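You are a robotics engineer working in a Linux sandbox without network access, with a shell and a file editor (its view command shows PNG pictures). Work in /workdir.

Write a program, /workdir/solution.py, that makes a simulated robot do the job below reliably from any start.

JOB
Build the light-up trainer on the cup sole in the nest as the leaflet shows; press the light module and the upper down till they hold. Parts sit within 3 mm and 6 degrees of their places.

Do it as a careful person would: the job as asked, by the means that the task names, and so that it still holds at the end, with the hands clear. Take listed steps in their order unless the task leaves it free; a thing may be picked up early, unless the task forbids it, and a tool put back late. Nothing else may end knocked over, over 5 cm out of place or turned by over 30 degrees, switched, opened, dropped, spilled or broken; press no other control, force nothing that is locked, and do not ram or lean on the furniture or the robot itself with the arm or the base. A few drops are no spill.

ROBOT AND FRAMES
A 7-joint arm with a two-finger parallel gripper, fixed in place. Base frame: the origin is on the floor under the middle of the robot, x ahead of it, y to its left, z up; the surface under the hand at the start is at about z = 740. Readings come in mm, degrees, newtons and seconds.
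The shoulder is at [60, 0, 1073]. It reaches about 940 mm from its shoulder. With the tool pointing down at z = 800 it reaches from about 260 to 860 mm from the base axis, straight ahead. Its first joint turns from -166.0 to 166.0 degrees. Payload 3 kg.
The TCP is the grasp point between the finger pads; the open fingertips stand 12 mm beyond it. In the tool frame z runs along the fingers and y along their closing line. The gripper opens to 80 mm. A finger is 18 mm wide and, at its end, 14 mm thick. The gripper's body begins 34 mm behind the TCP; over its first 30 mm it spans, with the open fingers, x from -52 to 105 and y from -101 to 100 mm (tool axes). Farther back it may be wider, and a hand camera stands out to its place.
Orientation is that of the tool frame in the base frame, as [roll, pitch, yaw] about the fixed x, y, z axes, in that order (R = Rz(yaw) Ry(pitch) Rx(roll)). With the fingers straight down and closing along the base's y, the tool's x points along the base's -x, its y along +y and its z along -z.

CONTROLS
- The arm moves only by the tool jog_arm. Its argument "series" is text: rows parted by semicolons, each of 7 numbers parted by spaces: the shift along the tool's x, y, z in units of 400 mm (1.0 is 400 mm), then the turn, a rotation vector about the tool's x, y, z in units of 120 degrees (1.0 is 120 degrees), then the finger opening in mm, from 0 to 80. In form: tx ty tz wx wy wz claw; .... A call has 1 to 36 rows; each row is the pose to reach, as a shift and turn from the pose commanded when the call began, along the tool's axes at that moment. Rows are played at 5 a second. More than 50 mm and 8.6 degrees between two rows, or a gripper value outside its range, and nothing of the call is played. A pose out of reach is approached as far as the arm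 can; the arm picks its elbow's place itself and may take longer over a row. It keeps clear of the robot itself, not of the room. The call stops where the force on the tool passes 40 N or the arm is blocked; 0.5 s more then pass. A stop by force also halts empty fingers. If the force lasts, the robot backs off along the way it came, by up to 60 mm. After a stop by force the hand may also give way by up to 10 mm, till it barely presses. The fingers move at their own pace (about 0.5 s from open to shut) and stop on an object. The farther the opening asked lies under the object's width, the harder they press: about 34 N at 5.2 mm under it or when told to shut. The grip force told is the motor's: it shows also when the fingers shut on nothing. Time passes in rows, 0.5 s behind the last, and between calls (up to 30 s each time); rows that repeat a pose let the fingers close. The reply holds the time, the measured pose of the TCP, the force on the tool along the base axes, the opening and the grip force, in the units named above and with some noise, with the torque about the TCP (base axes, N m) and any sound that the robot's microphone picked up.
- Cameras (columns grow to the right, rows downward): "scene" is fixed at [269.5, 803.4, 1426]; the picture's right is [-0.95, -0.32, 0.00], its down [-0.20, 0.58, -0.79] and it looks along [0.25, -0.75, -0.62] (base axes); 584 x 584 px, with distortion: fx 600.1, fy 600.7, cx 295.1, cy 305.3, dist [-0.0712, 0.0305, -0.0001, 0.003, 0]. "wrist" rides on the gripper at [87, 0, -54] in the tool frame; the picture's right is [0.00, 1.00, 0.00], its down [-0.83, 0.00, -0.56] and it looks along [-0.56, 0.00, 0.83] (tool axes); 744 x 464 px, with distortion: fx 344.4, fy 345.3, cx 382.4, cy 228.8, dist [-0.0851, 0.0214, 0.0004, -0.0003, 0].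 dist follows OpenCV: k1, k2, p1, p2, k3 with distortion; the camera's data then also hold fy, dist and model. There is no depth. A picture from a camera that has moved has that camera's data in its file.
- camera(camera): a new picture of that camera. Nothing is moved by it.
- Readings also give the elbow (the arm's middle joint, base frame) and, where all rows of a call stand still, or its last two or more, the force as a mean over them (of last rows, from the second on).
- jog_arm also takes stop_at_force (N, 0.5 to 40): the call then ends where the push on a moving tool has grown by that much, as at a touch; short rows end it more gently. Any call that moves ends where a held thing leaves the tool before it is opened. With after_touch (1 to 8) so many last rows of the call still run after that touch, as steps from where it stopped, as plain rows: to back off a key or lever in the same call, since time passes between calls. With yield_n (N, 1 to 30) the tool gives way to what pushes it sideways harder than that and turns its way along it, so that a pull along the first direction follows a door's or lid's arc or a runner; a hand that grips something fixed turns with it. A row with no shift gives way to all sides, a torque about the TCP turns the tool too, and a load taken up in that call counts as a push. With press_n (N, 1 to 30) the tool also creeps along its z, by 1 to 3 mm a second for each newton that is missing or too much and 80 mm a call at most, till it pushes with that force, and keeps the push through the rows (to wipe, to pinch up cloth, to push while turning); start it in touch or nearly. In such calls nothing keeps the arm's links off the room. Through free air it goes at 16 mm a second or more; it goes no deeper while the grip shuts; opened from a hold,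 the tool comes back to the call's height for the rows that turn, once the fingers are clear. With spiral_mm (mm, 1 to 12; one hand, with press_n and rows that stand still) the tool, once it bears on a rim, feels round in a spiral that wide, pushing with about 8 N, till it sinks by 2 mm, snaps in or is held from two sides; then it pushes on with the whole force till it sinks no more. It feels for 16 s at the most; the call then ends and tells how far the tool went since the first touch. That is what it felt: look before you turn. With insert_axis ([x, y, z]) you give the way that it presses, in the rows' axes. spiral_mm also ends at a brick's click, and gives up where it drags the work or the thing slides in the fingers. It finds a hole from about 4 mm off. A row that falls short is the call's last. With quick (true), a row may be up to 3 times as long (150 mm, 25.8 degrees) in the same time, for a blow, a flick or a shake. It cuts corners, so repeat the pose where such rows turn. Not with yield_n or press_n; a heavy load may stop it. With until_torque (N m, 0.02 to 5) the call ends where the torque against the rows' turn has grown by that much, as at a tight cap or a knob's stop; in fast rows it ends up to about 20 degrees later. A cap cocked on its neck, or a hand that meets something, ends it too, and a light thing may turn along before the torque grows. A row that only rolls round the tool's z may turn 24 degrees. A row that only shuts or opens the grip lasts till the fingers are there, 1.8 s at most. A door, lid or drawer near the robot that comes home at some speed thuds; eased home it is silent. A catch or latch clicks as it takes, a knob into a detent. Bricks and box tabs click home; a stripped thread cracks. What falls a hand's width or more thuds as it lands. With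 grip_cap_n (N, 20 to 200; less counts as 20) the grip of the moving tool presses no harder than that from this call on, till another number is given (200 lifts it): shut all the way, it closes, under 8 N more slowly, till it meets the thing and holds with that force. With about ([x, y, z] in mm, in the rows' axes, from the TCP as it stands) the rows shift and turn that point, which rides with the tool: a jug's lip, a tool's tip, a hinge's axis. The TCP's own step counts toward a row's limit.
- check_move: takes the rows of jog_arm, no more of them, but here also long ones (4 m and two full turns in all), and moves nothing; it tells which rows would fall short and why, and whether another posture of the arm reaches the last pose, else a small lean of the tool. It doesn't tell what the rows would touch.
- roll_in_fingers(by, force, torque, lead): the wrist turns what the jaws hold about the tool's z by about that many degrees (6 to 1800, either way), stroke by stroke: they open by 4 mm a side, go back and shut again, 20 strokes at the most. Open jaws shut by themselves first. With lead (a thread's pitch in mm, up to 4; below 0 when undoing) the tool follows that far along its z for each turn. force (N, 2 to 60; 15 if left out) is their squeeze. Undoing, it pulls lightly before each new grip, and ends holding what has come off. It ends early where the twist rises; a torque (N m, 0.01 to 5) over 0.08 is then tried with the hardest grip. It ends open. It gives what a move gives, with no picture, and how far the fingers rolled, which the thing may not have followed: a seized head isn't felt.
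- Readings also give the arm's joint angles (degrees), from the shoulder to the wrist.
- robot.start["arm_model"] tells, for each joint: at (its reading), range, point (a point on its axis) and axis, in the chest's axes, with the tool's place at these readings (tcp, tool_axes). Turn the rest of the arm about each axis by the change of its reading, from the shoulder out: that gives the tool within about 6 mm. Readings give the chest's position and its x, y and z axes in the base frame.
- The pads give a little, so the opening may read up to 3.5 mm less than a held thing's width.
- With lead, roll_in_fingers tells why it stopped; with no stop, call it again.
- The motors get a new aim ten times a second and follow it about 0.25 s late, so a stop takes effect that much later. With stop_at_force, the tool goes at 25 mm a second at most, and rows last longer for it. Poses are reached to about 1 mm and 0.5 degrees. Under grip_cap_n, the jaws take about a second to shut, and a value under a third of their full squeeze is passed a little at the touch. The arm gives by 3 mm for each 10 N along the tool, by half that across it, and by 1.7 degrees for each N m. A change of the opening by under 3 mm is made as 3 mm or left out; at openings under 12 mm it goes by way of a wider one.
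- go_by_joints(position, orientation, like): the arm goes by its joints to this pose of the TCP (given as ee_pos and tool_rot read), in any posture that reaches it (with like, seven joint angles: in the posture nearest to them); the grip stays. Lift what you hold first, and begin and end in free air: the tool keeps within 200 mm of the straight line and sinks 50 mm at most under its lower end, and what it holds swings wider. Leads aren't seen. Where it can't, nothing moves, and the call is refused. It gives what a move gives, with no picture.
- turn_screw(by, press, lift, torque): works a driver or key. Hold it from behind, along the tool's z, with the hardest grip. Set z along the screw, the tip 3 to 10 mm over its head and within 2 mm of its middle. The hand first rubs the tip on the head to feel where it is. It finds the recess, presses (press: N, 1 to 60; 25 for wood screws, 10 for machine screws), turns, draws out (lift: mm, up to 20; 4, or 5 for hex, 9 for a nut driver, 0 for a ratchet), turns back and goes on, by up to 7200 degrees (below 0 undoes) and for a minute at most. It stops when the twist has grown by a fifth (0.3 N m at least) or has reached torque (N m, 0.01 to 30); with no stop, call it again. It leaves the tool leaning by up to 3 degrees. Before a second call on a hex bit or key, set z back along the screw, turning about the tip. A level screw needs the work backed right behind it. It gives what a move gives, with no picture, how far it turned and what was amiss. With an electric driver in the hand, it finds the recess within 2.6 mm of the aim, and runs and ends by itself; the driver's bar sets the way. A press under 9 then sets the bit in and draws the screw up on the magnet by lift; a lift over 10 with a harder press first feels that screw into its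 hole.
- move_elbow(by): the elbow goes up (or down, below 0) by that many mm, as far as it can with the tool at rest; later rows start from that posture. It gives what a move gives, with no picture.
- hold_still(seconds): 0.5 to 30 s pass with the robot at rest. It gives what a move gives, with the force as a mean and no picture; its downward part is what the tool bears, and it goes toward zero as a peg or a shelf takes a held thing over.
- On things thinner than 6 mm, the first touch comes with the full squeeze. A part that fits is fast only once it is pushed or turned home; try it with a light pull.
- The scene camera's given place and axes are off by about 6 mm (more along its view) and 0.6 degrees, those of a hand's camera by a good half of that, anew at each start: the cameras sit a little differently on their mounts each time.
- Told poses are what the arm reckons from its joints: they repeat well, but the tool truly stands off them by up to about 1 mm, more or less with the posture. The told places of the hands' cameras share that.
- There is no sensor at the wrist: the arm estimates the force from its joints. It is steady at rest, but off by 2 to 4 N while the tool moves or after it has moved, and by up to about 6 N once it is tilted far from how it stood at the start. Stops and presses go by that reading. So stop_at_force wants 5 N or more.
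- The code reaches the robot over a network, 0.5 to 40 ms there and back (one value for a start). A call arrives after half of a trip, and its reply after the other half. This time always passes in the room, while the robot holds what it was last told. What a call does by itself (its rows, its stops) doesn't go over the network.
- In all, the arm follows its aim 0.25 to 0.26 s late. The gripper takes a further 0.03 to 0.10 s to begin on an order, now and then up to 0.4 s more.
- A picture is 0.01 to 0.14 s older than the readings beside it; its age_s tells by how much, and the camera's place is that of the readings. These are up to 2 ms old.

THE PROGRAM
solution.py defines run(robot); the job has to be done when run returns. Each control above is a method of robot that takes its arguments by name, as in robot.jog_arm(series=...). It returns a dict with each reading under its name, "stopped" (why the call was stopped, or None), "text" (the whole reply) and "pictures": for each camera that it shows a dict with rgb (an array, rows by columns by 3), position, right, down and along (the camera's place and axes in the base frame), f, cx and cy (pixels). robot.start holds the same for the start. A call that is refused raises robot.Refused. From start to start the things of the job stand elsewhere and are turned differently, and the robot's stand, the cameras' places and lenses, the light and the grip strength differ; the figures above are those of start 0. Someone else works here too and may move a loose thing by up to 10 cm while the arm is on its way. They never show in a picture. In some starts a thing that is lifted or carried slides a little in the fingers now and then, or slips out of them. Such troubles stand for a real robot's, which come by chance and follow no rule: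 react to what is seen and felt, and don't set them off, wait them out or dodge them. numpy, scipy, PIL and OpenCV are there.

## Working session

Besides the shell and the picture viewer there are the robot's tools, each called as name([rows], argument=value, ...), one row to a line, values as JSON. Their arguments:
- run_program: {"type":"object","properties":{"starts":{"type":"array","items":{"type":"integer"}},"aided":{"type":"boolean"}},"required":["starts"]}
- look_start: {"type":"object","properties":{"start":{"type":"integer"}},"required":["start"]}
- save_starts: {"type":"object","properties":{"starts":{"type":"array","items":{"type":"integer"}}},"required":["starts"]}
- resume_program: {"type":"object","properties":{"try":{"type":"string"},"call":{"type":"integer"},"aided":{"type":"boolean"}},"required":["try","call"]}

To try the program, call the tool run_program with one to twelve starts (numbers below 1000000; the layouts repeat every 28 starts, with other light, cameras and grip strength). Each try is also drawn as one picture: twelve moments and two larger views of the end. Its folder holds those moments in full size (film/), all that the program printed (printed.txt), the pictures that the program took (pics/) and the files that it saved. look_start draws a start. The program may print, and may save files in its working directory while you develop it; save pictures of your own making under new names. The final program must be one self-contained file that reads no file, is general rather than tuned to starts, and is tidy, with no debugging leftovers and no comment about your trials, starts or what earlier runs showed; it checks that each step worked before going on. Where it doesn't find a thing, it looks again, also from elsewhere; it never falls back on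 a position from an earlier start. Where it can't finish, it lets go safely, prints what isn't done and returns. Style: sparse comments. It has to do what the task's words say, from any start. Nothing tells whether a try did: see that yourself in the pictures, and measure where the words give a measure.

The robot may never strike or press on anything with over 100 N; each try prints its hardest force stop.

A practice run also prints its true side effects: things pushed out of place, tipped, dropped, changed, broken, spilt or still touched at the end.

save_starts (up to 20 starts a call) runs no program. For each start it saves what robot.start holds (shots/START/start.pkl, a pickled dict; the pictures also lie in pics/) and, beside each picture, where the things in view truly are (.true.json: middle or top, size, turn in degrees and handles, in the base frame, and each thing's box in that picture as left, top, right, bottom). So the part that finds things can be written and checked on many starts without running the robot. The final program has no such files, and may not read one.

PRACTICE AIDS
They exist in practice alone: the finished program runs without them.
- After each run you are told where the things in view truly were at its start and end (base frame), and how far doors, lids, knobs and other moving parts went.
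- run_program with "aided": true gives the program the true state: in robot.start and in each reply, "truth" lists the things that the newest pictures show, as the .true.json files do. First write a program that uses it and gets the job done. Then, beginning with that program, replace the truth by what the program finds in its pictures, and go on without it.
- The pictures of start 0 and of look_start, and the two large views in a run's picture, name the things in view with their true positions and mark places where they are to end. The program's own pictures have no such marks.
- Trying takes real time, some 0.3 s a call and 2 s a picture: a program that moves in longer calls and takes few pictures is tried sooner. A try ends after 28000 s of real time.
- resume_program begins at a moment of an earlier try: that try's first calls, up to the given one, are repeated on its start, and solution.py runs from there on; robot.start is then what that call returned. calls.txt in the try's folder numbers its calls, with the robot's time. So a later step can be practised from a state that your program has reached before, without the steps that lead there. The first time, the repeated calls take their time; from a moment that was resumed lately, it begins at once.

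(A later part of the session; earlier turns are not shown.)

```bash
cd /workdir && ls runs | tail -15 && cat runs/058_start416/printed.txt | head -60 && grep -v 'strays\|track\|gripped\|calibr\|nest\|leaflet\|lower\|hover\|last look\|survey' runs/058_start416/log.txt | cut -c1-260 | head -150
```

```text
056_start325
056_start326
057_start324
058_start411
058_start412
058_start413
058_start414
058_start415
058_start416
058_start417
058_start418
058_start419
058_start420
058_start421
058_start422
Trouble: the heel pod is not where it was seen
Trouble: the part left the fingers
Trouble: the part left the fingers
Trouble: the light module does not sit right
Trouble: the light module could not be taken where it lay
Trouble: the light module could not be taken where it lay
Trouble: the light module could not be taken where it lay
Trouble: the light module could not be taken where it lay
Trouble: the light module could not be taken where it lay
Trouble: the light module could not be taken where it lay
Trouble: the light module could not be taken where it lay
Trouble: the light module could not be taken where it lay
Trouble: the light module could not be taken where it lay
Trouble: the light module could not be taken where it lay
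Trouble: the light module could not be taken where it lay
Trouble: the light module could not be taken where it lay
Trouble: the light module could not be taken where it lay
Trouble: the light module could not be taken where it lay
Trouble: the light module could not be taken where it lay
Trouble: the light module could not be taken where it lay
Not done: fitting the light module, fitting the arch support, fitting the forefoot pod, fi
   66 p16 examine heel pod [((485.9 360.3 740.0 | 0.0 0.0 5.6), 0.97), ((672.3 483.5 740.0 | 0.0 0.0 -34.0), 0.95), ((607.3 606.2 740.0 | 0.0 0.0 -2.3), 0.98)]
   66 p16 shift heel pod [ 48. 814. 756. 158.  -6. -14.] [  68.  664.  756. -102.   15.   -3.] (-6.2 145.0 -5.7 | 180.0 -15.0 71.9) 16
  109 p19 examine heel pod [((310.0 616.2 740.0 | 0.0 0.0 -5.1), 0.98)]
  139 p22   release 2.9 [-0.3, 0.3, -0.2]
  150 p22 felt [-86.1   0.    8.4] 0.0 -0.09
  156 p23 sits heel pod (-1.5 1.2 0.0 | 0.0 0.0 0.0) 0.68 1.0 [('heel ', -90, -1, 0, -167, 0), ('cup s', 0, 1, 4, 0, 0)]
  160 p24 examine heel pod [((672.4 485.8 740.0 | 0.0 0.0 -3.4), 0.98)]
  164 p25 Trouble: the heel pod is not where it was seen
  164 p25   at (126.1 110.9 45.9 | -179.8 0.1 -77.6) 36.0 None [('heel ', -90, -1, 0, -167, 0), ('cup s', 0, 1, 4, 0, 0)]
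  167 p26 examine heel pod [((661.3 414.3 740.0 | 0.0 0.0 -3.5), 0.98)]
  174 p27 examine heel pod [((486.2 362.0 740.0 | 0.0 0.0 0.7), 0.97)]
  176 p28 examine heel pod [((663.6 414.3 740.0 | 0.0 0.0 -0.2), 0.98), ((488.4 363.2 740.0 | 0.0 0.0 29.0), 0.97)]
  191 p30 STOP stopped in row 3: the held thing left the tool; the commanded pose is now the measured one [663.7, 414.6, 827.5] [-0.9, -0.3, -0.7] []
  192 p30 Trouble: the part left the fingers
  192 p30   at (170.9 55.4 65.5 | 179.9 -0.3 -149.3) 10.8 stopped in row 3: the held thing left the tool; the commanded pose is now the measured one [('heel ', -90, -1, 0, -167, 0), ('cup s', 0, 1, 4, 0, 0)]
  204 p33 search heel pod ((159.3 46.1 -21.4 | 1.8 -0.1 -45.8), array([159.07,  45.93, -13.87]), True) [('heel ', -90, -1, 0, -167, 0), ('cup s', 0, 1, 4, 0, 0)]
  207 p34 examine heel pod [((647.9 415.9 740.0 | 0.0 0.0 1.7), 0.94)]
  240 p37   pressed [-0.03  0.63  2.32] tip 6.94
  241 p37   release 3.3 [-1.3, -1.7, 1.4]
  251 p37 felt [-64.   15.5   8.4] -0.05 -0.02
  255 p38 sits heel pod (-0.4 0.6 0.0 | 0.0 0.0 0.0) 0.62 0.98 [('heel ', -90, -2, 0, -166, 0), ('heel ', -64, 14, 0, -170, 0), ('cup s', 0, 1, 4, 1, 0)]
  258 p39 examine heel pod [((490.2 362.1 740.0 | 0.0 0.0 -9.1), 0.96)]
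  288 p42   pressed [-0.13 -0.25  1.97] tip 6.78
  289 p42   release 3.0 [-1.2, -0.9, 2.1]
  299 p42 felt [-64.  -15.5   8.4] -0.05 -0.07
  303 p43 sits heel pod (-0.8 0.3 0.0 | 0.0 0.0 0.0) 0.71 1.0 [('heel ', -65, -17, 0, -119, 0), ('heel ', -91, -2, 0, -166, 0), ('heel ', -65, 13, 0, -170, 0), ('cup s', 0, 0, 4, 1, 0)]
  306 p44 examine light bar [((658.4 241.3 740.0 | 0.0 0.0 142.7), 0.94), ((593.9 257.9 740.0 | 0.0 0.0 40.4), 0.9)]
  339 p47   pressed [0.06 0.45 2.58] tip 7.37
  340 p47   release 3.1 [-1.5, -2.2, 3.2]
  348 p47 felt [-27.   22.    8.4] -0.09 -0.04
  352 p48 sits light bar (-0.2 0.7 0.0 | 0.0 0.0 -0.3) 0.56 0.94 [('light', -28, 24, 0, -178, 0), ('cup s', 1, 0, 4, 1, 0)]
  355 p49 examine light bar [((658.0 242.3 740.0 | 0.0 0.0 142.4), 0.91)]
  388 p52   pressed [0.24 0.4  2.59] tip 7.08
  388 p52   release 3.4 [-0.1, -0.2, 3.0]
  396 p52 felt [-27.  -22.    8.4] -0.11 0.18
  400 p53 sits light bar (-0.7 0.2 0.0 | 0.0 0.0 1.0) 0.8 1.0 [('light', -28, -26, 0, -177, 0), ('light', -29, 24, 0, -178, 0), ('cup s', 0, 0, 4, 1, 0)]
  403 p54 examine light module [((467.0 281.3 740.0 | 0.0 0.0 153.2), 0.92)]
  416 p56 STOP stopped in row 11: the held thing left the tool; the commanded pose is now the measured one [490.7, 446.9, 828.6] [-0.7, -1.9, -0.2] []
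  419 p56 Trouble: the part left the fingers
  419 p56   at (27.5 -47.3 66.6 | -179.9 0.1 -84.3) 19.9 stopped in row 11: the held thing left the tool; the commanded pose is now the measured one [('cup s', 0, 0, 4, 1, 0)]
  433 p59 disc (460.5 572.8 765.8 | -20.7 15.0 -2.8) 0.30097087378640774
  433 p59 disc (564.2 368.3 749.9 | 0.0 0.0 0.0) 0.0
  433 p59 search light module ((132.9 -95.9 -7.3 | 179.7 0.6 -144.4), array([132.96, -95.85, -14.83]), True) [('cup s', 0, 0, 4, 1, 0)]
  437 p60 examine light module [((529.9 337.5 755.0 | 180.0 0.0 169.1), 0.92)]
  442 p61 examine light module [((529.6 338.1 740.0 | 0.0 0.0 169.2), 0.81)]
  468 p64   pressed [0.3  0.83 4.99] tip 9.89
  480 p64   pressed [1.35 1.07 2.19] tip 7.08
  481 p64   release 4.5 [-0.4, -0.5, -0.6]
  489 p64 felt [-29.    0.    8.4] -0.02 0.4
  491 p64 press 12 [-29.14   0.34   8.48] 0
  492 p64 press 22 [-29.29   0.8    8.28] 0
  494 p64 press 30 [-29.44   1.24   8.18] 0
  496 p64 press 30 [-29.51   1.31   8.18] 0
  500 p65 sits light module (0.1 0.7 0.0 | 0.0 0.0 0.0) 0.61 0.5 [('light', -30, -1, 0, 1, 180), ('cup s', 1, 1, 4, 1, 0)]
  500 p65 Trouble: the light module does not sit right
  500 p65   at (-0.2 27.8 105.0 | 179.9 -25.8 -89.9) 0.0 None [('light', -30, -1, 0, 1, 180), ('cup s', 1, 1, 4, 1, 0)]
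  514 p68 disc (459.2 573.7 762.5 | -12.2 21.5 -2.3) 0.1592920353982301
  514 p68 disc (442.4 634.2 750.7 | 0.0 0.0 0.0) 0.0
  514 p68 search light module ((-28.7 0.1 8.1 | 178.5 1.8 180.0), array([-28.5 ,   0.25,   0.57]), False) [('light', -30, -1, 0, 1, 180), ('cup s', 1, 1, 4, 1, 0)]
  514 p68 rub (-33.2 1.4 20.7 | -180.0 0.0 76.1) [15.53 -3.84  0.  ] 0.35
  532 p68   touched [-33.13   1.26   8.77] [-0.9, -0.7, 0.6]
  540 p68   rubbed [-15.88  -1.36   8.67] [3.4, -1.8, 3.3]
  541 p68 Trouble: the light module could not be taken where it lay
  541 p68   at (-18.3 -3.4 48.9 | 179.7 0.0 76.0) 0.0 None [('light', -30, -1, 0, 1, 180), ('cup s', 1, 1, 4, 1, 0)]
  555 p71 disc (442.1 635.1 749.0 | 0.0 0.0 0.0) 0.0
  555 p71 search light module ((-31.0 -1.6 9.6 | 175.3 10.9 178.9), array([-29.55,  -1.03,   2.29]), False) [('light', -30, -1, 0, 1, 180), ('cup s', -1, -1, 4, 1, 0)]
  555 p71 rub (-34.2 -2.4 24.8 | -180.0 0.0 -133.9) [15.37  4.44  0.  ] 0.35
  572 p71   touched [-34.16  -2.25   8.87] [-0.6, -1.4, 4.7]
  579 p71   rubbed [-17.01   4.62   8.57] [4.7, -0.6, 7.4]
  581 p71 Trouble: the light module could not be taken where it lay
  581 p71   at (-18.8 1.9 46.7 | -180.0 0.1 -133.8) 0.0 None [('light', -30, -1, 0, 1, 180), ('cup s', -1, -1, 4, 1, 0)]
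  592 p74 disc (442.2 634.3 750.5 | 0.0 0.0 0.0) 0.0
  592 p74 disc (455.0 575.5 758.1 | -0.2 5.1 -0.0) 0.11016949152542373
  592 p74 search light module ((-30.3 -2.0 8.6 | -173.4 -5.7 -0.7), array([-29.51,  -1.17,   1.21]), False) [('light', -31, -2, 0, 0, 180), ('cup s', -1, -1, 4, 1, 0)]
  592 p74 rub (-34.1 -2.5 23.0 | 180.0 0.0 46.1) [15.37  4.44  0.  ] 0.35
  608 p74   touched [-33.85  -2.05   8.86] [-0.5, -1.0, 1.4]
  616 p74   rubbed [-16.72   4.14   8.66] [3.5, 0.2, 4.4]
  617 p74 Trouble: the light module could not be taken where it lay
  617 p74   at (-18.4 2.7 49.1 | 179.8 0.0 46.0) 0.0 None [('light', -31, -2, 0, 0, 180), ('cup s', -1, -1, 4, 1, 0)]
  628 p77 disc (442.5 634.1 750.2 | 0.0 0.0 0.0) 0.0
  628 p77 disc (458.5 572.9 761.0 | -3.6 12.3 -0.4) 0.11538461538461539
  628 p77 search light module ((-30.2 -1.7 8.8 | 175.1 5.0 179.7), array([-29.51,  -1.11,   1.38]), False) [('light', -31, -2, 0, 0, 180), ('cup s', -1, -1, 4, 1, 0)]
  628 p77 rub (-34.1 -2.4 22.8 | -180.0 0.0 -133.9) [15.37  4.44  0.  ] 0.35
  646 p77   touched [-34.4   -2.11   8.77] [-0.5, -0.7, 0.0]
  654 p77   rubbed [-17.27   4.36   8.57] [3.1, -0.5, 4.8]
  655 p77 Trouble: the light module could not be taken where it lay
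  655 p77   at (-19.4 2.1 49.6 | 179.8 -0.1 -133.6) 0.0 None [('light', -31, -2, 0, 0, 180), ('cup s', -1, -1, 4, 1, 0)]
  666 p80 disc (442.5 634.0 751.2 | 0.0 0.0 0.0) 0.0
  666 p80 search light module ((-29.9 -2.1 8.8 | 173.6 5.8 179.4), array([-29.14,  -1.31,   1.42]), False) [('light', -30, -3, 0, 0, 180), ('cup s', -1, -1, 4, 1, 0)]
  666 p80 rub (-33.7 -2.6 23.2 | 180.0 0.0 46.1) [15.37  4.44  0.  ] 0.35
  683 p80   touched [-33.99  -2.44   8.96] [-0.4, -0.8, 1.2]
  691 p80   rubbed [-17.49   3.67   8.46] [4.3, 1.1, 3.9]
  692 p80 Trouble: the light module could not be taken where it lay
  692 p80   at (-19.0 2.2 48.8 | -180.0 -0.1 46.1) 0.0 None [('light', -30, -3, 0, 0, 180), ('cup s', -1, -1, 4, 1, 0)]
  703 p83 disc (458.4 573.0 761.9 | -7.8 8.8 -0.6) 0.1650485436893204
  703 p83 disc (442.0 634.6 750.2 | 0.0 0.0 0.0) 0.0
  703 p83 search light module ((-30.4 -1.7 8.9 | 175.3 6.1 179.5), array([-29.64,  -1.07,   1.44]), False) [('light', -31, -2, 0, 0, 180), ('cup s', -1, -1, 4, 1, 0)]
  703 p83 rub (-34.2 -2.4 23.0 | -180.0 0.0 -133.9) [15.37  4.44  0.  ] 0.35
  720 p83   touched [-34.38  -1.74   8.75] [-1.3, 0.0, -0.4]
  728 p83   rubbed [-16.74   4.39   8.85] [2.4, -0.9, 2.9]
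  730 p83 Trouble: the light module could not be taken where it lay
  730 p83   at (-18.6 2.8 48.7 | -179.8 -0.2 -133.8) 0.0 None [('light', -31, -2, 0, 0, 180), ('cup s', -1, -1, 4, 1, 0)]
  740 p86 disc (442.1 634.2 751.0 | 0.0 0.0 0.0) 0.0
  740 p86 search light module ((-30.3 -2.1 8.8 | -173.2 -5.9 -0.8), array([-29.56,  -1.18,   1.39]), False) [('light', -31, -2, 0, 0, 180), ('cup s', -1, -1, 4, 1, 0)]
  740 p86 rub (-34.2 -2.5 23.2 | 180.0 0.0 46.1) [15.37  4.44  0.  ] 0.35
  757 p86   touched [-34.27  -2.09   8.64] [-1.4, -1.0, 0.7]
  765 p86   rubbed [-18.03   3.72   8.34] [3.6, 0.9, 4.2]
  766 p86 Trouble: the light module could not be taken where it lay
  766 p86   at (-18.5 2.1 49.3 | -179.8 0.1 46.3) 0.0 None [('light', -31, -2, 0, 0, 180), ('cup s', -1, -1, 4, 1, 0)]
  778 p89 disc (457.3 575.0 763.7 | -29.4 12.0 -3.2) 0.18478260869565216
  778 p89 disc (442.2 634.5 750.0 | 0.0 0.0 0.0) 0.0
  778 p89 search light module ((-30.0 -1.6 8.8 | 175.5 4.6 179.7), array([-29.4 ,  -1.04,   1.35]), False) [('light', -31, -2, 0, 0, 180), ('cup s', -1, -1, 4, 1, 0)]
  778 p89 rub (-34.0 -2.4 22.6 | -180.0 0.0 -133.9) [15.37  4.44  0.  ] 0.35
  793 p89   touched [-33.95  -2.64   8.83] [-0.4, 0.1, 0.1]
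  801 p89   rubbed [-17.14   3.32   8.63] [2.1, -0.1, 4.5]
  802 p89 Trouble: the light module could not be taken where it lay
  802 p89   at (-18.3 2.5 48.9 | 179.9 0.0 -133.7) 0.0 None [('light', -31, -2, 0, 0, 180), ('cup s', -1, -1, 4, 1, 0)]
  813 p92 disc (442.3 634.3 750.8 | 0.0 0.0 0.0) 0.0
  813 p92 search light module ((-30.4 -2.1 8.8 | -173.1 -6.4 -0.8), array([-29.53,  -1.26,   1.37]), False) [('light', -30, -3, 0, 0, 180), ('cup s', -1, -1, 4, 1, 0)]
  813 p92 rub (-34.1 -2.6 23.3 | 180.0 0.0 46.1) [15.37  4.44  0.  ] 0.35
  830 p92   touched [-33.8   -2.65   8.82] [-0.8, -1.1, 1.1]
  838 p92   rubbed [-18.09   3.64   8.62] [2.7, 0.4, 4.2]
  839 p92 Trouble: the light module could not be taken where it lay
  839 p92   at (-18.7 2.1 48.9 | 180.0 0.0 46.1) 0.0 None [('light', -30, -3, 0, 0, 180), ('cup s', -1, -1, 4, 1, 0)]
  852 p95 disc (442.3 634.8 750.2 | 0.0 0.0 0.0) 0.0
  852 p95 search light module ((-30.0 -2.0 8.5 | -174.4 -4.1 -0.4), array([-29.45,  -1.23,   1.04]), False) [('light', -30, -3, 0, 0, 180), ('cup s', -1, -1, 4, 1, 0)]
  852 p95 rub (-34.1 -2.6 22.3 | -180.0 0.0 -133.9) [15.37  4.44  0.  ] 0.35
  868 p95   touched [-34.18  -2.73   8.8 ] [-1.0, -0.9, 0.7]
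  875 p95   rubbed [-18.17   3.16   8.5 ] [2.6, 0.9, 4.2]
  877 p95 Trouble: the light module could not be taken where it lay
  877 p95   at (-18.8 1.1 48.8 | 179.9 -0.1 -134.2) 0.0 None [('light', -30, -3, 0, 0, 180), ('cup s', -1, -1, 4, 1, 0)]
  888 p98 disc (442.2 634.5 750.1 | 0.0 0.0 0.0) 0.0
  888 p98 search light module ((-30.3 -2.3 8.8 | 173.3 6.0 179.2), array([-29.47,  -1.4 ,   1.39]), False) [('light', -30, -3, 0, 0, 180), ('cup s', -1, -1, 4, 1, 0)]
  888 p98 rub (-34.1 -2.7 23.2 | 180.0 0.0 46.1) [15.37  4.44  0.  ] 0.35
  905 p98   touched [-33.98  -2.59   8.51] [-0.9, -0.4, 1.1]
  913 p98   rubbed [-17.76   3.51   8.71] [3.9, 0.1, 3.6]
  914 p98 Trouble: the light module could not be taken where it lay
  914 p98   at (-18.3 1.8 48.9 | 179.9 -0.2 45.9) 0.0 None [('light', -30, -3, 0, 0, 180), ('cup s', -1, -1, 4, 1, 0)]
  927 p101 disc (457.8 573.6 761.2 | -6.6 9.8 -0.6) 0.1262135922330097
  927 p101 disc (442.3 634.4 750.5 | 0.0 0.0 0.0) 0.0
  927 p101 search light module ((-30.1 -1.9 8.9 | 174.5 4.8 179.6), array([-29.5 ,  -1.2 ,   1.49]), False) [('light', -30, -3, 0, 0, 180), ('cup s', -1, -1, 4, 1, 0)]
  927 p101 rub (-34.1 -2.5 22.9 | -180.0 0.0 -133.9) [15.37  4.44  0.  ] 0.35
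  943 p101   touched [-34.4   -1.97   8.59] [-0.7, 0.1, 1.4]
  950 p101   rubbed [-18.23   3.21   8.59] [3.0, 0.7, 5.1]
  952 p101 Trouble: the light module could not be taken where it lay
  952 p101   at (-19.3 1.9 49.2 | 179.9 0.0 -134.0) 0.0 None [('light', -30, -3, 0, 0, 180), ('cup s', -1, -1, 4, 1, 0)]
  964 p104 disc (457.4 574.1 762.5 | -17.2 18.5 -2.8) 0.16363636363636364
  964 p104 disc (442.3 634.1 750.9 | 0.0 0.0 0.0) 0.0
  964 p104 search light module ((-30.1 -2.1 8.8 | 173.2 6.0 179.2), array([-29.26,  -1.26,   1.44]), False) [('light', -30, -3, 0, 0, 180), ('cup s', -1, -1, 4, 1, 0)]
  964 p104 rub (-33.9 -2.6 23.3 | 180.0 0.0 46.1) [15.37  4.44  0.  ] 0.35
```

```bash
cd /workdir && wc -l dev/src/*.py && cat dev/src/60_job.py
```

```text
  175 dev/src/00_base.py
  136 dev/src/10_models.py
  507 dev/src/20_vision.py
  230 dev/src/30_arm.py
   89 dev/src/40_bench.py
  104 dev/src/50_grips.py
  615 dev/src/60_job.py
 1856 total
# ---------------------------------------------------------------- the job

class Missing(Mishap):
    """A part is nowhere to be seen."""


LOOKOUTS = [(x, y, 0) for x in (-410, -140, 130, 390) for y in (-200, 150 if abs(x) > 200 else 90)]
PECKS = [np.zeros(2), *disc(1.2, 6), np.zeros(2), *disc(2.2, 6) @ rz(30)[:2, :2]]
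SWEEPS = [vec((30, 64), *way) * (1, side)
          for side in (1, -1) for way in (((-60, 56), (-165, 38)), ((75, 63), (160, 47)))]
CIRCLES = [rz(1080 * t)[:, 0] * min(4, 16 * t, 24 * (1 - t)) for t in np.linspace(0, 1, 36)]


class Job:
    def __init__(self, robot):
        self.robot, self.arm, self.rng = robot, Arm(robot), np.random.default_rng(1)
        self.bench = self.sole = None
        self.kind = self.grip = self.held = self.held_seen = None
        self.setbacks, self.pardoned = 0, False
        self.level = 0.0  # How much higher the sole feels than it looks.

    # Getting about

    def travel(self, goal):
        """Goes up, across and down to a pose, as low as is clear for the arm and what it holds."""
        arm, obstacles = self.arm, self.bench.obstacles()
        step = 28.0 if arm.holding else 40.0
        load = self.kind.solid.at(self.held) if arm.holding else None
        margin = 20 if load and self.kind is UPPER else 10

        def clear(pose):
            if load and clearance([load.at(pose)], obstacles, margin) < margin:
                return False
            return arm.room(pose, max(arm.claw, arm.width), obstacles, 10, 10, 3) > 0

        def drawn_in(pose):
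            c = arm.polar(pose)
            return arm.unpolar(vec(c[0], 520, c[2], np.clip(c[3], -60, 150), 0, 0))

        low = min(arm.aim.p[2], goal.p[2])
        for detour, height in product((False, True), np.arange(low, max(low + 1, 1050), 20)):
            a, b = [pose + UP * max(0, height - pose.p[2]) for pose in (arm.aim, goal)]
            stops = [a, drawn_in(a), drawn_in(b), b] if detour else [a, b]
            across = [pose for p, q in zip(stops, stops[1:]) for pose in arm.arc(p, q, step)]
            if all(map(clear, [a, *across[::-1]])):
                arm.go(line(arm.aim, a, step) + [a] + across + [b] + line(b, goal, 25))
                return arm.raise_elbow()
        raise Mishap('no clear way was found')

    def look_at(self, target, distance, leans=(18, 0, 32), yaws=range(0, 360, 30), away_from=None):
        """A picture with the target in its middle."""
        arm, obstacles = self.arm, self.bench.obstacles()
        for further, lean in product((0, 60, 130), leans):
            eyes = [pointing((0, 0, 0), yaw, lean) for yaw in yaws]
            poses = [e + (target - (e @ CAMERA)((0, 0, distance + further))) for e in eyes]
            for pose in sorted(poses, key=lambda p: arm.effort(p, arm.aim)):
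                if away_from and pose.R[:, 0] @ away_from.R[:, 0] > 0.5:
                    continue
                if arm.room(pose, arm.claw, obstacles, 16, 16) > 0:
                    self.travel(pose)
                    return arm.look()
        raise Mishap('no place to look from')

    # Finding things

    def find_nest(self):
        """Follows up likely places in the first pictures, then in pictures all round, from high above the bench."""
        arm = self.arm

        def look_out(bearing, radius):
            arm.go(arm.arc(arm.aim, arm.unpolar(vec(bearing, np.clip(radius, 330, 560), 1050, 0, 0, 0)), 40))
            return arm.look()

        def leads(views):
            found = [match_pockets(view, rough) for view in views for _, rough in nest_candidates(view)]
            return sorted([f for f in found if arm.polar(f[1])[1] < 850], key=lambda f: -f[0])

        first = [View(self.robot.start, camera) for camera in ('scene', 'wrist')]
        for bearing in (None, 0, 50, 100, -50, -100):
            for _, rough in leads(first if bearing is None else [look_out(bearing, 450)])[:2]:
                c = arm.polar(rough)
                view = look_out(c[0], c[1] - 120)
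                score, sole = max([match_pockets(view, rough)] + leads([view]), key=lambda f: f[0])
                log('nest', score, sole)  #D
                if score > 0.45:
                    self.sole, self.bench = sole, Bench(sole, arm.shoulder)
                    return
        raise Mishap('the nest was not found')

    def measure_nest(self):
        """Finds the sole's exact pose and the hand camera's offset."""
        arm, bearing = self.arm, self.arm.polar(self.sole)[0]
        views = [self.look_at(self.sole.p, distance, (lean, 12), bearing + yaw + vec(0, 20, -20))
                 for yaw, lean, distance in ((-90, 0, 220), (0, 0, 240), (45, 25, 250), (90, 0, 220), (180, 0, 220))]
        mount, sole, error = calibrate(views, self.sole)
        log('calibrated', mount, sole, error)  #D
        if error > 0.5:
            self.find_nest()
            raise Mishap('the pictures of the sole do not agree')
        arm.mount, self.sole, self.bench = mount, sole, Bench(sole, arm.shoulder)

    def measure_leaflet(self):
        """Till the leaflet has been seen, the arm keeps out of the whole strip behind the nest."""
        frame = self.bench.frame
        for x, distance in ((0, 380), (-120, 330), (120, 330), (0, 480)):
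            view = self.look_at(frame((x, 290, 110)), distance, (-20, -10, 0), frame.yaw + vec(90, 105, 75))
            leaflet = find_leaflet(view, frame + frame.R[:, 1] * 220)
            if leaflet:
                self.bench.leaflet = leaflet.solid
                break

    def survey(self, kind=None, near=None, shift=0):
        """Looks over the bench, all of it or till a part of this kind shows clearly."""
        places = [self.bench.frame(p) + shift * vec(1, 0.6, 0) for p in LOOKOUTS]
        while places:
            near = self.arm.aim.p if near is None or kind is None else near
            places.sort(key=lambda p: -np.linalg.norm(p - near))
            try:
                view = self.look_at(places.pop(), 340, (12, 0, 28), away_from=self.arm.aim if shift else None)
            except Mishap:
                continue
            if any(part.kind is kind and part.score > 0.7 for part in self.bench.update(view)):
                break
        log('survey', [(p.kind.name, p.middle.round().tolist(), round(p.pose.tilt), round(p.score, 2)) for p in self.bench.loose])  #D

    def examine(self, part):
        """The part as a close look shows it, or None where it isn't there. One that seems tipped gets two looks."""
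        def apart(a, b=part):
            return np.linalg.norm(a.middle - b.middle)

        kind, bench, views, best = part.kind, self.bench, [], None
        for leans in ((20, 32, 0), (32, 20, 0) if kind.small else (5, 20, 32)):
            try:
                views.append(self.look_at(part.middle, 190 if kind.small else 270, leans,
                                          away_from=views[0].tool if views else None))
            except Mishap:
                break
            found = bench.update(views[-1], KINDS if kind.small else [kind], 400)
            log('examine', kind.name, [(p.pose, round(p.score, 2)) for p in found if p.kind is kind])  #D
            found = [p for p in found if p.kind is kind and p.score > 0.68 and apart(p) < 40]
            best = min(found, key=apart, default=best)
            if best.upright if best else not any(p.kind is kind for p in bench.loose):
                break
        if best and kind is UPPER and not best.upright:
            best = Part(kind, fit(views, kind, best.pose, np.eye(6), (12, 8, 5, 3, 3), 5)[0])
            log('  refined', best.pose)  #D
        same = 20 if kind.small or not best else np.inf
        bench.loose = [p for p in bench.loose if p.kind is not kind or apart(p, best or part) > same]
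        bench.loose += [best] if best else []
        return best

    def search(self, kind, place, seat=None):
        """A part that lies anyhow near a place, as pictures from three sides show it, or None."""
        def allowed(point):
            return self.bench.may_hold(point) and np.linalg.norm(point - target) < (170 if kind.small else 320)

        arm, target, views = self.arm, vec(*place[:2], self.sole.p[2]), []
        arm.claw = 0.0
        if not kind.small:
            arm.move(arm.aim + UP * np.clip(940 - arm.aim.p[2], 0, 200))
        for yaw in sorted((-75, 45, 165), key=lambda a: abs(a - arm.polar(arm.aim)[3])):
            yaws = heading(target - arm.shoulder) + yaw + vec(0, 25, -25)
            with suppress(Mishap):
                views.append(self.look_at(target, 210 if kind.small else 360, (17, 27, 5), yaws))
        part = kind is MODULE and find_by_disc(views, allowed)
        part = part or find_stray([self.bench.unblocked(v, kind, False) for v in views], kind, allowed)
        if not part and seat and kind is not MODULE and any(min(filled(v, kind, seat)) > 0.75 for v in views):
            part = Part(kind, seat)
        log('search', kind.name, part and (self.sole.inv @ part.pose, self.sole.inv(part.middle), part.on_bench), truth(self))  #D
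        return part

    def sweep_nest(self):
        """Wipes round the cup with shut fingers, since a dark part cannot be seen while it lies on the dark nest."""
        def clear_way(stroke, yaw):
            tools = [self.sole @ pointing(TIP + (x, y, 4), yaw) for x, y in stroke]
            return list(takewhile(lambda pose: arm.room(pose, 0, obstacles, 1, 0.5) > 0, through(tools, 8)))

        arm, obstacles = self.arm, self.bench.obstacles()
        arm.claw = 0.0
        for stroke in SWEEPS:
            if path := max(clear_way(stroke, -90), clear_way(stroke, 90), key=len):
                self.travel(path[0] + 35 * UP)
                if not arm.touch(path[0], 6, 3):
                    arm.play(path, stop_at_force=10)
                log('swept', self.sole.inv @ arm.pose, truth(self))  #D
                arm.move(arm.aim + 40 * UP, 10)

    def locate(self, kind):
        def promise(part):
            way = np.linalg.norm(part.middle - self.arm.aim.p)
            return min(part.score, 0.8) - way / 3000 + self.setbacks * self.rng.random() / 10

        near, rounds = self.arm.aim.p, 0
        for _ in range(14):
            known = [part for part in self.bench.loose if part.kind is kind]
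            if known:
                likeliest = max(known, key=promise)
                near = likeliest.middle
                if part := self.examine(likeliest):
                    return part
            elif (rounds := rounds + 1) == 2:
                self.retrieve(self.search(kind, self.sole.p))
            elif rounds < 5:
                if rounds == 3 and kind.small:
                    self.sweep_nest()
                self.survey(kind, near, {1: 0, 3: 70, 4: -70}[rounds])
        raise Missing('no %s was found' % kind.name)

    # Handling

    def opening(self, part, tool, grip):
        """The finger opening with which this pose can be reached round a part, and the room that it leaves."""
        obstacles = self.bench.obstacles(part)
        tight = [] if part.kind is UPPER else [(6, 2)] if part.on_bench else [(5, 0.3), (3, 0)]
        for extra, least in [(16, 2.9), (11, 2)] + tight:
            width = min(grip.width + extra, 80)
            room = self.arm.room(tool, width, obstacles, 6, least)
            if room > 0 and all(self.arm.room(back(tool, d), width, obstacles, 2, min(least, 2)) > 0 for d in (15, 45)):
                return width, room + extra / 4
        return 0, 0

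    def grasp(self, part, pose, grip, opening, rise=25):
        """Takes a part, which stands at this pose, after a last look at it."""
        arm, kind = self.arm, part.kind
        level = ON_LEVEL[:3 if kind.period or not part.upright else 2]
        arm.claw = opening
        self.travel(back(pose @ grip.pose, 45))
        view = self.bench.unblocked(arm.look(), kind, part.on_bench)
        right, shown = filled(view, kind, pose)
        seen, share = fit([view], kind, pose, level, (6, 3, 2))
        log('last look', kind.name, pose.inv @ seen, np.round([right, shown, share], 2), 'opening', round(opening, 1))  #D
        if part.on_bench and shown > 0.3 and right < (0.7 if kind.small else 0.5) and right + share < 1.1:
            raise Mishap('the %s is not where it was seen' % kind.name)
        if shown > 0.6 and share > 0.6 and kind.small and part.on_bench:
            pose = seen
        tool = pose @ grip.pose
        arm.move(back(tool, 20 if part.on_bench else 30))
        if arm.touch(back(tool, 1), 8, 3):
            arm.move(back(tool, 45))
            raise Mishap('the fingers met something beside the %s' % kind.name)
        arm.settle(tool, 0.4 if kind.small and part.on_bench else 0.8)
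        self.kind, self.grip, self.held = kind, grip, grip.pose.inv + arm.pose.inv(tool.p) * (1, 0, 1)
        if not arm.grip(grip.width, grip.doubt):
            log('missed', arm.width, grip.width)  #D
            arm.open(opening)
            arm.move(back(tool, 45))
            raise Mishap('the fingers missed the %s' % kind.name)
        self.bench.loose.remove(part)
        self.held_seen, arm.snaps = self.in_hand(arm.look()), 0
        log('gripped', arm.width, 'held', self.held @ grip.pose, 'seen', self.held_seen[0] @ grip.pose, round(self.held_seen[1], 2), 'N', arm.last['gripper_force'])  #D
        arm.move(arm.aim + rise * UP, 8)

    def in_hand(self, view):
        """The held part's pose in the tool's frame, free to sink and swing between the pads; and how well it fits."""
        squash = 1 if self.kind is UPPER else min(1, (self.arm.width + 0.7) / self.grip.width)
        pose, (_, y, z) = view.tool @ Pose(R=np.diag([1, squash, 1])) @ self.held, view.tool.R.T
        swing = np.r_[np.radians(np.cross(y, pose.p - view.tool(0.7 * TIP))), y]
        free = vec(np.r_[z, 0, 0, 0], swing * (0.2 if self.kind.small else 1))
        pose, share = fit([view], self.kind, pose, free, (11 if self.kind.small else 24, 9, 5, 3, 2), 3)
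        return Pose(R=np.diag([1, 1 / squash, 1])) @ view.tool.inv @ pose, share

    def landing(self, grip, kind, attitude, spots, obstacles):
        """The tool pose at which a part in this attitude can be set down on open bench, or None."""
        arm, tool = self.arm, Pose(R=attitude) @ grip.pose
        low = min((kind.points @ attitude.T)[:, 2].min(), min(f.low[2] for f in fingers(tool, 0)) - 1.5)
        if min(piece.at(tool).low[2] for piece in HAND) - low < 5:
            return None
        rest, shuffle = Pose(-low * UP, attitude), 300 if kind.small and abs(attitude[2, 2]) < 0.5 else 0
        for spot in spots[:40:3]:
            poses = [resting(rest, yaw, kind.middle, spot) for yaw in range(0, 360, 30)]
            for pose in sorted(poses, key=lambda p: arm.effort(p @ grip.pose, arm.aim) + shuffle * self.rng.random()):
< truncated lines 280-337 >
...y) for t in np.linspace(0, 1, 36) ** 1.3]
            tools = [pointing(top + TIP + off * way, yaw) for yaw in range(0, 360, 30)]
            for tool in sorted(tools, key=lambda t: arm.effort(t, arm.aim)):
                if all(arm.room(tool + shift - UP, 0, obstacles, 1, 0.5) > 0 for shift in path[::3]):
                    log('rub', self.sole.inv @ tool, self.sole.R.T @ way, loop)  #D
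                    arm.claw, arm.let_go_at = 0.0, part.middle
                    self.travel(tool + 25 * UP)
                    arm.move(tool + 8 * UP, 8)
                    arm.touch(tool - 6 * UP, 5)
                    log('  touched', self.sole.inv(arm.pose(TIP)), arm.last['ft_force'])  #D
                    arm.play([arm.aim + shift - 1.5 * UP for shift in path], stop_at_force=18)
                    log('  rubbed', self.sole.inv(arm.pose(TIP)), arm.last['ft_force'])  #D
                    return arm.move(arm.aim + 30 * UP, 8)

    def slide(self, part):
        """Draws the upper over the bench by its vamp, since it would swing if it were lifted there."""
        arm, grips = self.arm, vamp_grips(part)
        grips = [grip for grip in grips if self.opening(part, part.pose @ grip.pose, grip)[0]]
        for grip in grips[2 * self.setbacks % max(len(grips), 1):][:24:3]:
            tool = part.pose @ grip.pose
            way = self.way_over_bench(part, tool + 5 * UP)
            if way:
                log('slide', grip.pose, [arm.polar(w).round()[[0, 1, 3]].tolist() for w in way])  #D
                self.grasp(part, part.pose, grip, self.opening(part, tool, grip)[0], 5)
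                try:
                    return arm.go(through(way, 12, 4) + [way[-1] - 5 * UP])
                finally:
                    self.leave()
        raise Mishap('the upper cannot be reached')

    def way_over_bench(self, part, tool):
        """Tool poses that take the upper round what is in its way, till it lies free with its cone in easy reach."""
        arm, obstacles = self.arm, self.bench.obstacles(part)
        load, cone = part.solid.at(tool.inv), tool.inv(part.pose(UPPER.patches[0].middle))
        least = vec(*[clearance([part.solid], [solid], 14) - 2 for solid in obstacles[1:]])
        queue, seen = [(0, [(0, 0, 0)])], set()
        while queue and len(seen) < 1500:
            _, way = heappop(queue)
            if way[-1] in seen:
                continue
            seen.add(way[-1])
            poses = [tool.moved(vec(*node) * (20, 20, 8) @ ON_LEVEL) for node in way]
            end, loads = poses[-1], [load.at(poses[-1])]
            room = vec(*[clearance(loads, [solid], 50) for solid in obstacles[1:]])
            if any(room < least) or not self.bench.within(end.p) or arm.room(end, 70, obstacles, 2, 2, 4) < 0:
                continue
            left = max(np.linalg.norm((end(cone) - arm.shoulder)[:2]) - 720, 0) + 50 - room.min()
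            if left < 1 and len(way) > 1:
                return poses
            for step in product((-1, 0, 1), repeat=3):
                heappush(queue, (left + 6 * len(way) + np.linalg.norm(step), way + [tuple(np.add(way[-1], step))]))
        return None

    def retrieve(self, part):
        """Sees to it that a stray part lies on the bench."""
        if part:
            self.bench.loose.append(part)
            if not part.on_bench:
                self.arm.let_go_at = part.middle
                self.shift(part)
        self.arm.let_go_at = None

    def recover(self, seat):
        """After a mishap, brings the part in question back to the bench; true if it sits in its seat already."""
        arm, kind = self.arm, self.kind
        self.bench.loose = [part for part in self.bench.loose if part.on_bench]
        if arm.holding:
            self.put_down()
        if arm.let_go_at is None:
            return False
        part = self.search(kind, arm.let_go_at, seat)
        if arm.snaps and kind in (MODULE, UPPER):
            return True
        self.pardoned = part and part.sits_at(seat) and not self.pardoned
        if not self.pardoned:
            self.retrieve(part)
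        return self.pardoned

    def put_down(self):
        arm, obstacles = self.arm, self.bench.obstacles()
        arm.move(arm.aim + UP * np.clip(self.sole.p[2] + 45 - self.kind.solid.at(arm.aim @ self.held).low[2], 0, 50), 8)
        spots = self.bench.spots(self.kind, arm.aim.p, obstacles)
        for attitude in (np.eye(3), (arm.aim @ self.held).R)[::-1 if self.kind.small else 1]:
            landing = self.landing(self.grip, self.kind, attitude, spots, obstacles)
            if landing:
                return self.set_down(landing @ self.grip.pose.inv @ self.held.inv)
        raise Mishap('there is no place to put the %s down' % self.kind.name)

    def take(self, kind, grips, seat):
        """Picks up a part by one of the grips that suit its seat, moving it first where none of them can be had."""
        arm = self.arm
        grips = [grip for grip in grips if arm.posture(seat @ grip.pose, 12)] or grips
        for _ in range(5):
            part, options = self.locate(kind), []
            for grip, spin in product(grips, range(0, 360, kind.period or 15)) if part.upright else ():
                pose = part.pose @ flat(0, 0, 0, spin)
                opening, room = self.opening(part, pose @ grip.pose, grip)
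                if opening:
                    turning = arm.effort(pose @ grip.pose, arm.aim) + arm.effort(pose @ grip.pose, seat @ grip.pose)
                    options.append((room - turning / 200 + self.setbacks * self.rng.random(), pose, grip, opening))
            if options:
                return self.grasp(part, *max(options, key=lambda o: o[0])[1:])
            self.shift(part)
        raise Mishap('the %s cannot be brought into a good place' % kind.name)

    def bring(self, seat, above, empty=()):
        """Carries the held part over its seat; gives the tool pose at which it is seated, allowing for any slide."""
        self.travel(self.sole @ (seat + above) @ self.held.inv)
        view = self.arm.look()
        (before, fitted_before), (now, fitted) = self.held_seen, self.in_hand(view)
        if empty:
            solids = [(view.tool @ now)(self.kind.points)] + [part.solid.points for part in self.bench.fitted]
            self.sole = track_sole(view.without(solids), self.sole, empty)
        slide = now @ before.inv
        sunk, swung = slide(0.7 * TIP)[2] - 0.7 * TIP[2], rotvec(slide.R)[1]
        log('hover', self.kind.name, 'slide', slide(0.7 * TIP) - 0.7 * TIP, round(swung, 1), round(fitted, 2), self.arm.width, self.arm.last['gripper_force'])  #D
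        if fitted > max(0.5 * fitted_before, 0.09):
            if abs(swung) > 10:
                raise Mishap('the %s has turned in the fingers' % self.kind.name)
            if self.kind.small:
                self.held += UP * np.clip(sunk - 0.5, 0, BITE - 1)
            elif sunk > 1.5 or abs(swung) > 1.5:
                self.held = slide @ self.held
        return self.sole @ seat @ self.held.inv + self.level * UP

    def lower(self, goal, start, deep_enough, way_out=0.0):
        """Lowers the held part from `start` over its seat, feeling round while it is on an edge; gives its height."""
        arm = self.arm
        for peck in PECKS:
            shift = self.sole.R @ np.r_[peck, 0]
            arm.settle(goal + shift + start * UP)
            arm.touch(arm.aim - (start + 2) * UP)
            log('lower', peck.round(1), self.sole.R.T @ (arm.pose.p - goal.p), 'tip', self.sole.inv(arm.pose(TIP))[2].round(2))  #D
            if 2.3 < arm.pose.p[2] - goal.p[2] < deep_enough + 2.5:
                arm.press(8)
                log('  pressed', self.sole.R.T @ (arm.pose.p - goal.p), 'tip', self.sole.inv(arm.pose(TIP))[2].round(2))  #D
            height = arm.pose.p[2] - goal.p[2]
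            if height < deep_enough:
                return height
            arm.move(arm.pose + max(start - height, 1) * UP, 3)
        arm.move(goal + way_out + (start + 4) * UP, 4)
        raise Mishap('the %s does not go in' % self.kind.name)

    def feel(self, top):
        """Touches down with shut fingers on a point of the sole's frame; gives how far above it they stop."""
        arm = self.arm
        arm.open(0)
        if arm.width > 3:
            arm.holding = True
            raise Mishap('the %s is still between the fingers' % self.kind.name)
        tools = [self.sole @ pointing(top + TIP + self.level * UP, yaw) for yaw in (90, -90)]
        if top[0] < -80:
            tools = [tool @ flat(0, 0, 0, 90) for tool in tools]
        tool = min(tools, key=lambda t: arm.effort(t, arm.aim) + (0 if arm.posture(t) else 999))
        if arm.aim.gap(tool + 20 * UP)[0] > 30 or arm.aim.gap(tool)[1] > 25:
            self.travel(tool + 30 * UP)
        arm.move(tool + 12 * UP, 8)
        arm.touch(tool - 4 * UP, 7, 2)
        log('felt', top, round(self.level, 2), round(arm.pose.p[2] - tool.p[2], 2))  #D
        return arm.pose.p[2] - tool.p[2]

    def press_home(self):
        """Pushes on, harder and harder, till the catch has been heard."""
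        for force in (12, 22, 30, 30):
            self.arm.press(force)
            log('press', force, self.sole.inv(self.arm.pose(TIP)), self.arm.snaps)  #D
            if self.arm.snaps and force > 12:
                return True
        return False

    # The leaflet's steps

    def check(self, kind, seat, felt_right, distance):
        """Accepts a part as fitted if it felt right and a picture shows it in its seat."""
        self.arm.move(self.arm.aim + 40 * UP, 10)
        self.bench.fitted.append(Part(kind, seat))
        try:
            view = self.look_at(self.sole((0, 0, 8)), distance, (26, 34, 18), self.sole.yaw + vec(90, -90))
        finally:
            part = self.bench.fitted.pop()
        pose, share = fit([view], kind, seat, ON_LEVEL[:3 if kind.period else 2], (6, 4, 2))
        right = filled(view, kind, pose)[0]
        log('sits', kind.name, seat.inv @ pose, round(share, 2), round(right, 2), truth(self))  #D
        seen_right = Part(kind, pose).sits_at(seat) and share > 0.25 and right > 0.7
        if not (felt_right and (seen_right or kind in (MODULE, UPPER))):
            raise Mishap('the %s does not sit right' % kind.name)
        self.bench.fitted.append(part)
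        self.arm.let_go_at = None

    def fit_part(self, pocket):
        arm, kind, seat = self.arm, pocket.kind, self.sole @ pocket.seat
        if not self.recover(seat):
            self.take(kind, pocket_grips(pocket), seat)
            # At the heel the fingers only fit between the walls when they come from the toe's side.
            inward = 10 if pocket.off[0] else 0
            goal = self.bring(pocket.seat, vec(inward, 0, 42), POCKETS[POCKETS.index(pocket):])
            aside = self.sole.R[:, 0] * inward
            arm.move(goal + aside + 28 * UP, 10)
            if arm.touch(goal + aside + 12 * UP, 8, 4):
                raise Mishap('something lies in the way of the %s' % kind.name)
            height = self.lower(goal, POCKET_DEPTH + 1.8, 4.7, aside)
            arm.move(arm.aim + UP * (arm.pose.p[2] - arm.aim.p[2] + np.clip(3.4 - height, 0, 1)))
            log('  release', round(arm.pose.p[2] - goal.p[2], 1), arm.last['ft_force'])  #D
            arm.open(self.grip.width + (3.5 if inward else 2))
            if inward:
                arm.move(arm.aim + 2 * aside, 4)
                if arm.width < self.grip.width + 2:
                    arm.move(arm.aim + aside, 4)
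            arm.move(arm.aim + 18 * UP, 5)
        top, limit = pocket.seat((*np.clip(pocket.off, -3, 3), HEIGHT)), 4.2 if kind is MODULE else 2.3
        height = self.feel(top)
        if limit < height < 9:
            # A part that is cocked on its pocket's rim drops in when it is rubbed.
            arm.play([arm.aim + shift for shift in CIRCLES], press_n=5)
            log('  circled', self.sole.inv(arm.pose(TIP)), arm.last['ft_force'])  #D
            arm.move(arm.aim + 15 * UP, 5)
            height = self.feel(top)
        felt_right = -2.3 < height < limit and (kind is not MODULE or self.press_home())
        self.check(kind, self.sole @ pocket.seat, felt_right, 185)
        self.level += 0 if kind is MODULE else height / 2

    def fit_midsole(self):
        arm, seat = self.arm, self.sole @ MIDSOLE_SEAT
        if not self.recover(seat):
            self.take(MIDSOLE, waist_grips(), seat)
            self.lower(self.bring(MIDSOLE_SEAT, 36 * UP), 16, 3.3)
            arm.open(self.grip.width + 2.5)
            arm.move(arm.aim + 25 * UP, 5)
        toe = self.feel(UPPER_SEAT((65, 0, 0)))
        arm.move(arm.aim + 20 * UP)
        self.check(MIDSOLE, seat, max(toe, self.feel(UPPER_SEAT((-70, 0, 0)))) < 2, 220)

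    def fit_upper(self):
        arm, seat = self.arm, self.sole @ UPPER_SEAT
        if not self.recover(seat):
            self.take(UPPER, cone_grips(), seat)
            self.lower(self.bring(UPPER_SEAT, 32 * UP), 9, 3.9)
            arm.open(78)
            arm.move(arm.aim + 35 * UP, 8)
        self.check(UPPER, seat, self.feel(UPPER_SEAT((-50, 0, UPPER_HEIGHT))) < 4.5 and self.press_home(), 320)

    def steps(self):
        yield 'finding the nest', self.find_nest
        yield 'measuring the sole', self.measure_nest
        yield 'finding the leaflet', self.measure_leaflet
        yield 'looking over the bench', self.survey
        for pocket in POCKETS:
            yield 'fitting the ' + pocket.kind.name, partial(self.fit_part, pocket)
        yield 'fitting the midsole', self.fit_midsole
        yield 'fitting the upper', self.fit_upper

    def attempt(self, step):
        self.pardoned = False
        for self.setbacks in range(18):
            try:
                self.arm.unwind()
                step()
                return True
            except (Mishap, self.robot.Refused) as trouble:
                print('Trouble:', trouble)
                log('  at', self.sole and self.sole.inv @ self.arm.pose, self.arm.width, self.arm.last['stopped'], truth(self))  #D
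                if isinstance(trouble, Missing):
                    break
        return False

    def stand_clear(self):
        """Lets go of what is still held, on the bench or else on what lies beneath, and lifts the hand."""
        arm = self.arm
        with suppress(Mishap, self.robot.Refused):
            if arm.holding:
                self.put_down()
        with suppress(Mishap, self.robot.Refused):
            if arm.holding:
                arm.touch(arm.aim + UP * (TABLE + 15 - arm.aim.p[2]), 8, 4)
                arm.open(self.grip.width + 12)
            arm.move(arm.aim + UP * np.clip(980 - arm.aim.p[2], 0, 250))


def run(robot):
    job = Job(robot)
    steps = list(job.steps())
    try:
        while steps and job.attempt(steps[0][1]):
            steps.pop(0)
    finally:
        job.stand_clear()
        print('Not done: ' + ', '.join(name for name, _ in steps) if steps else 'The trainer is built.')
```

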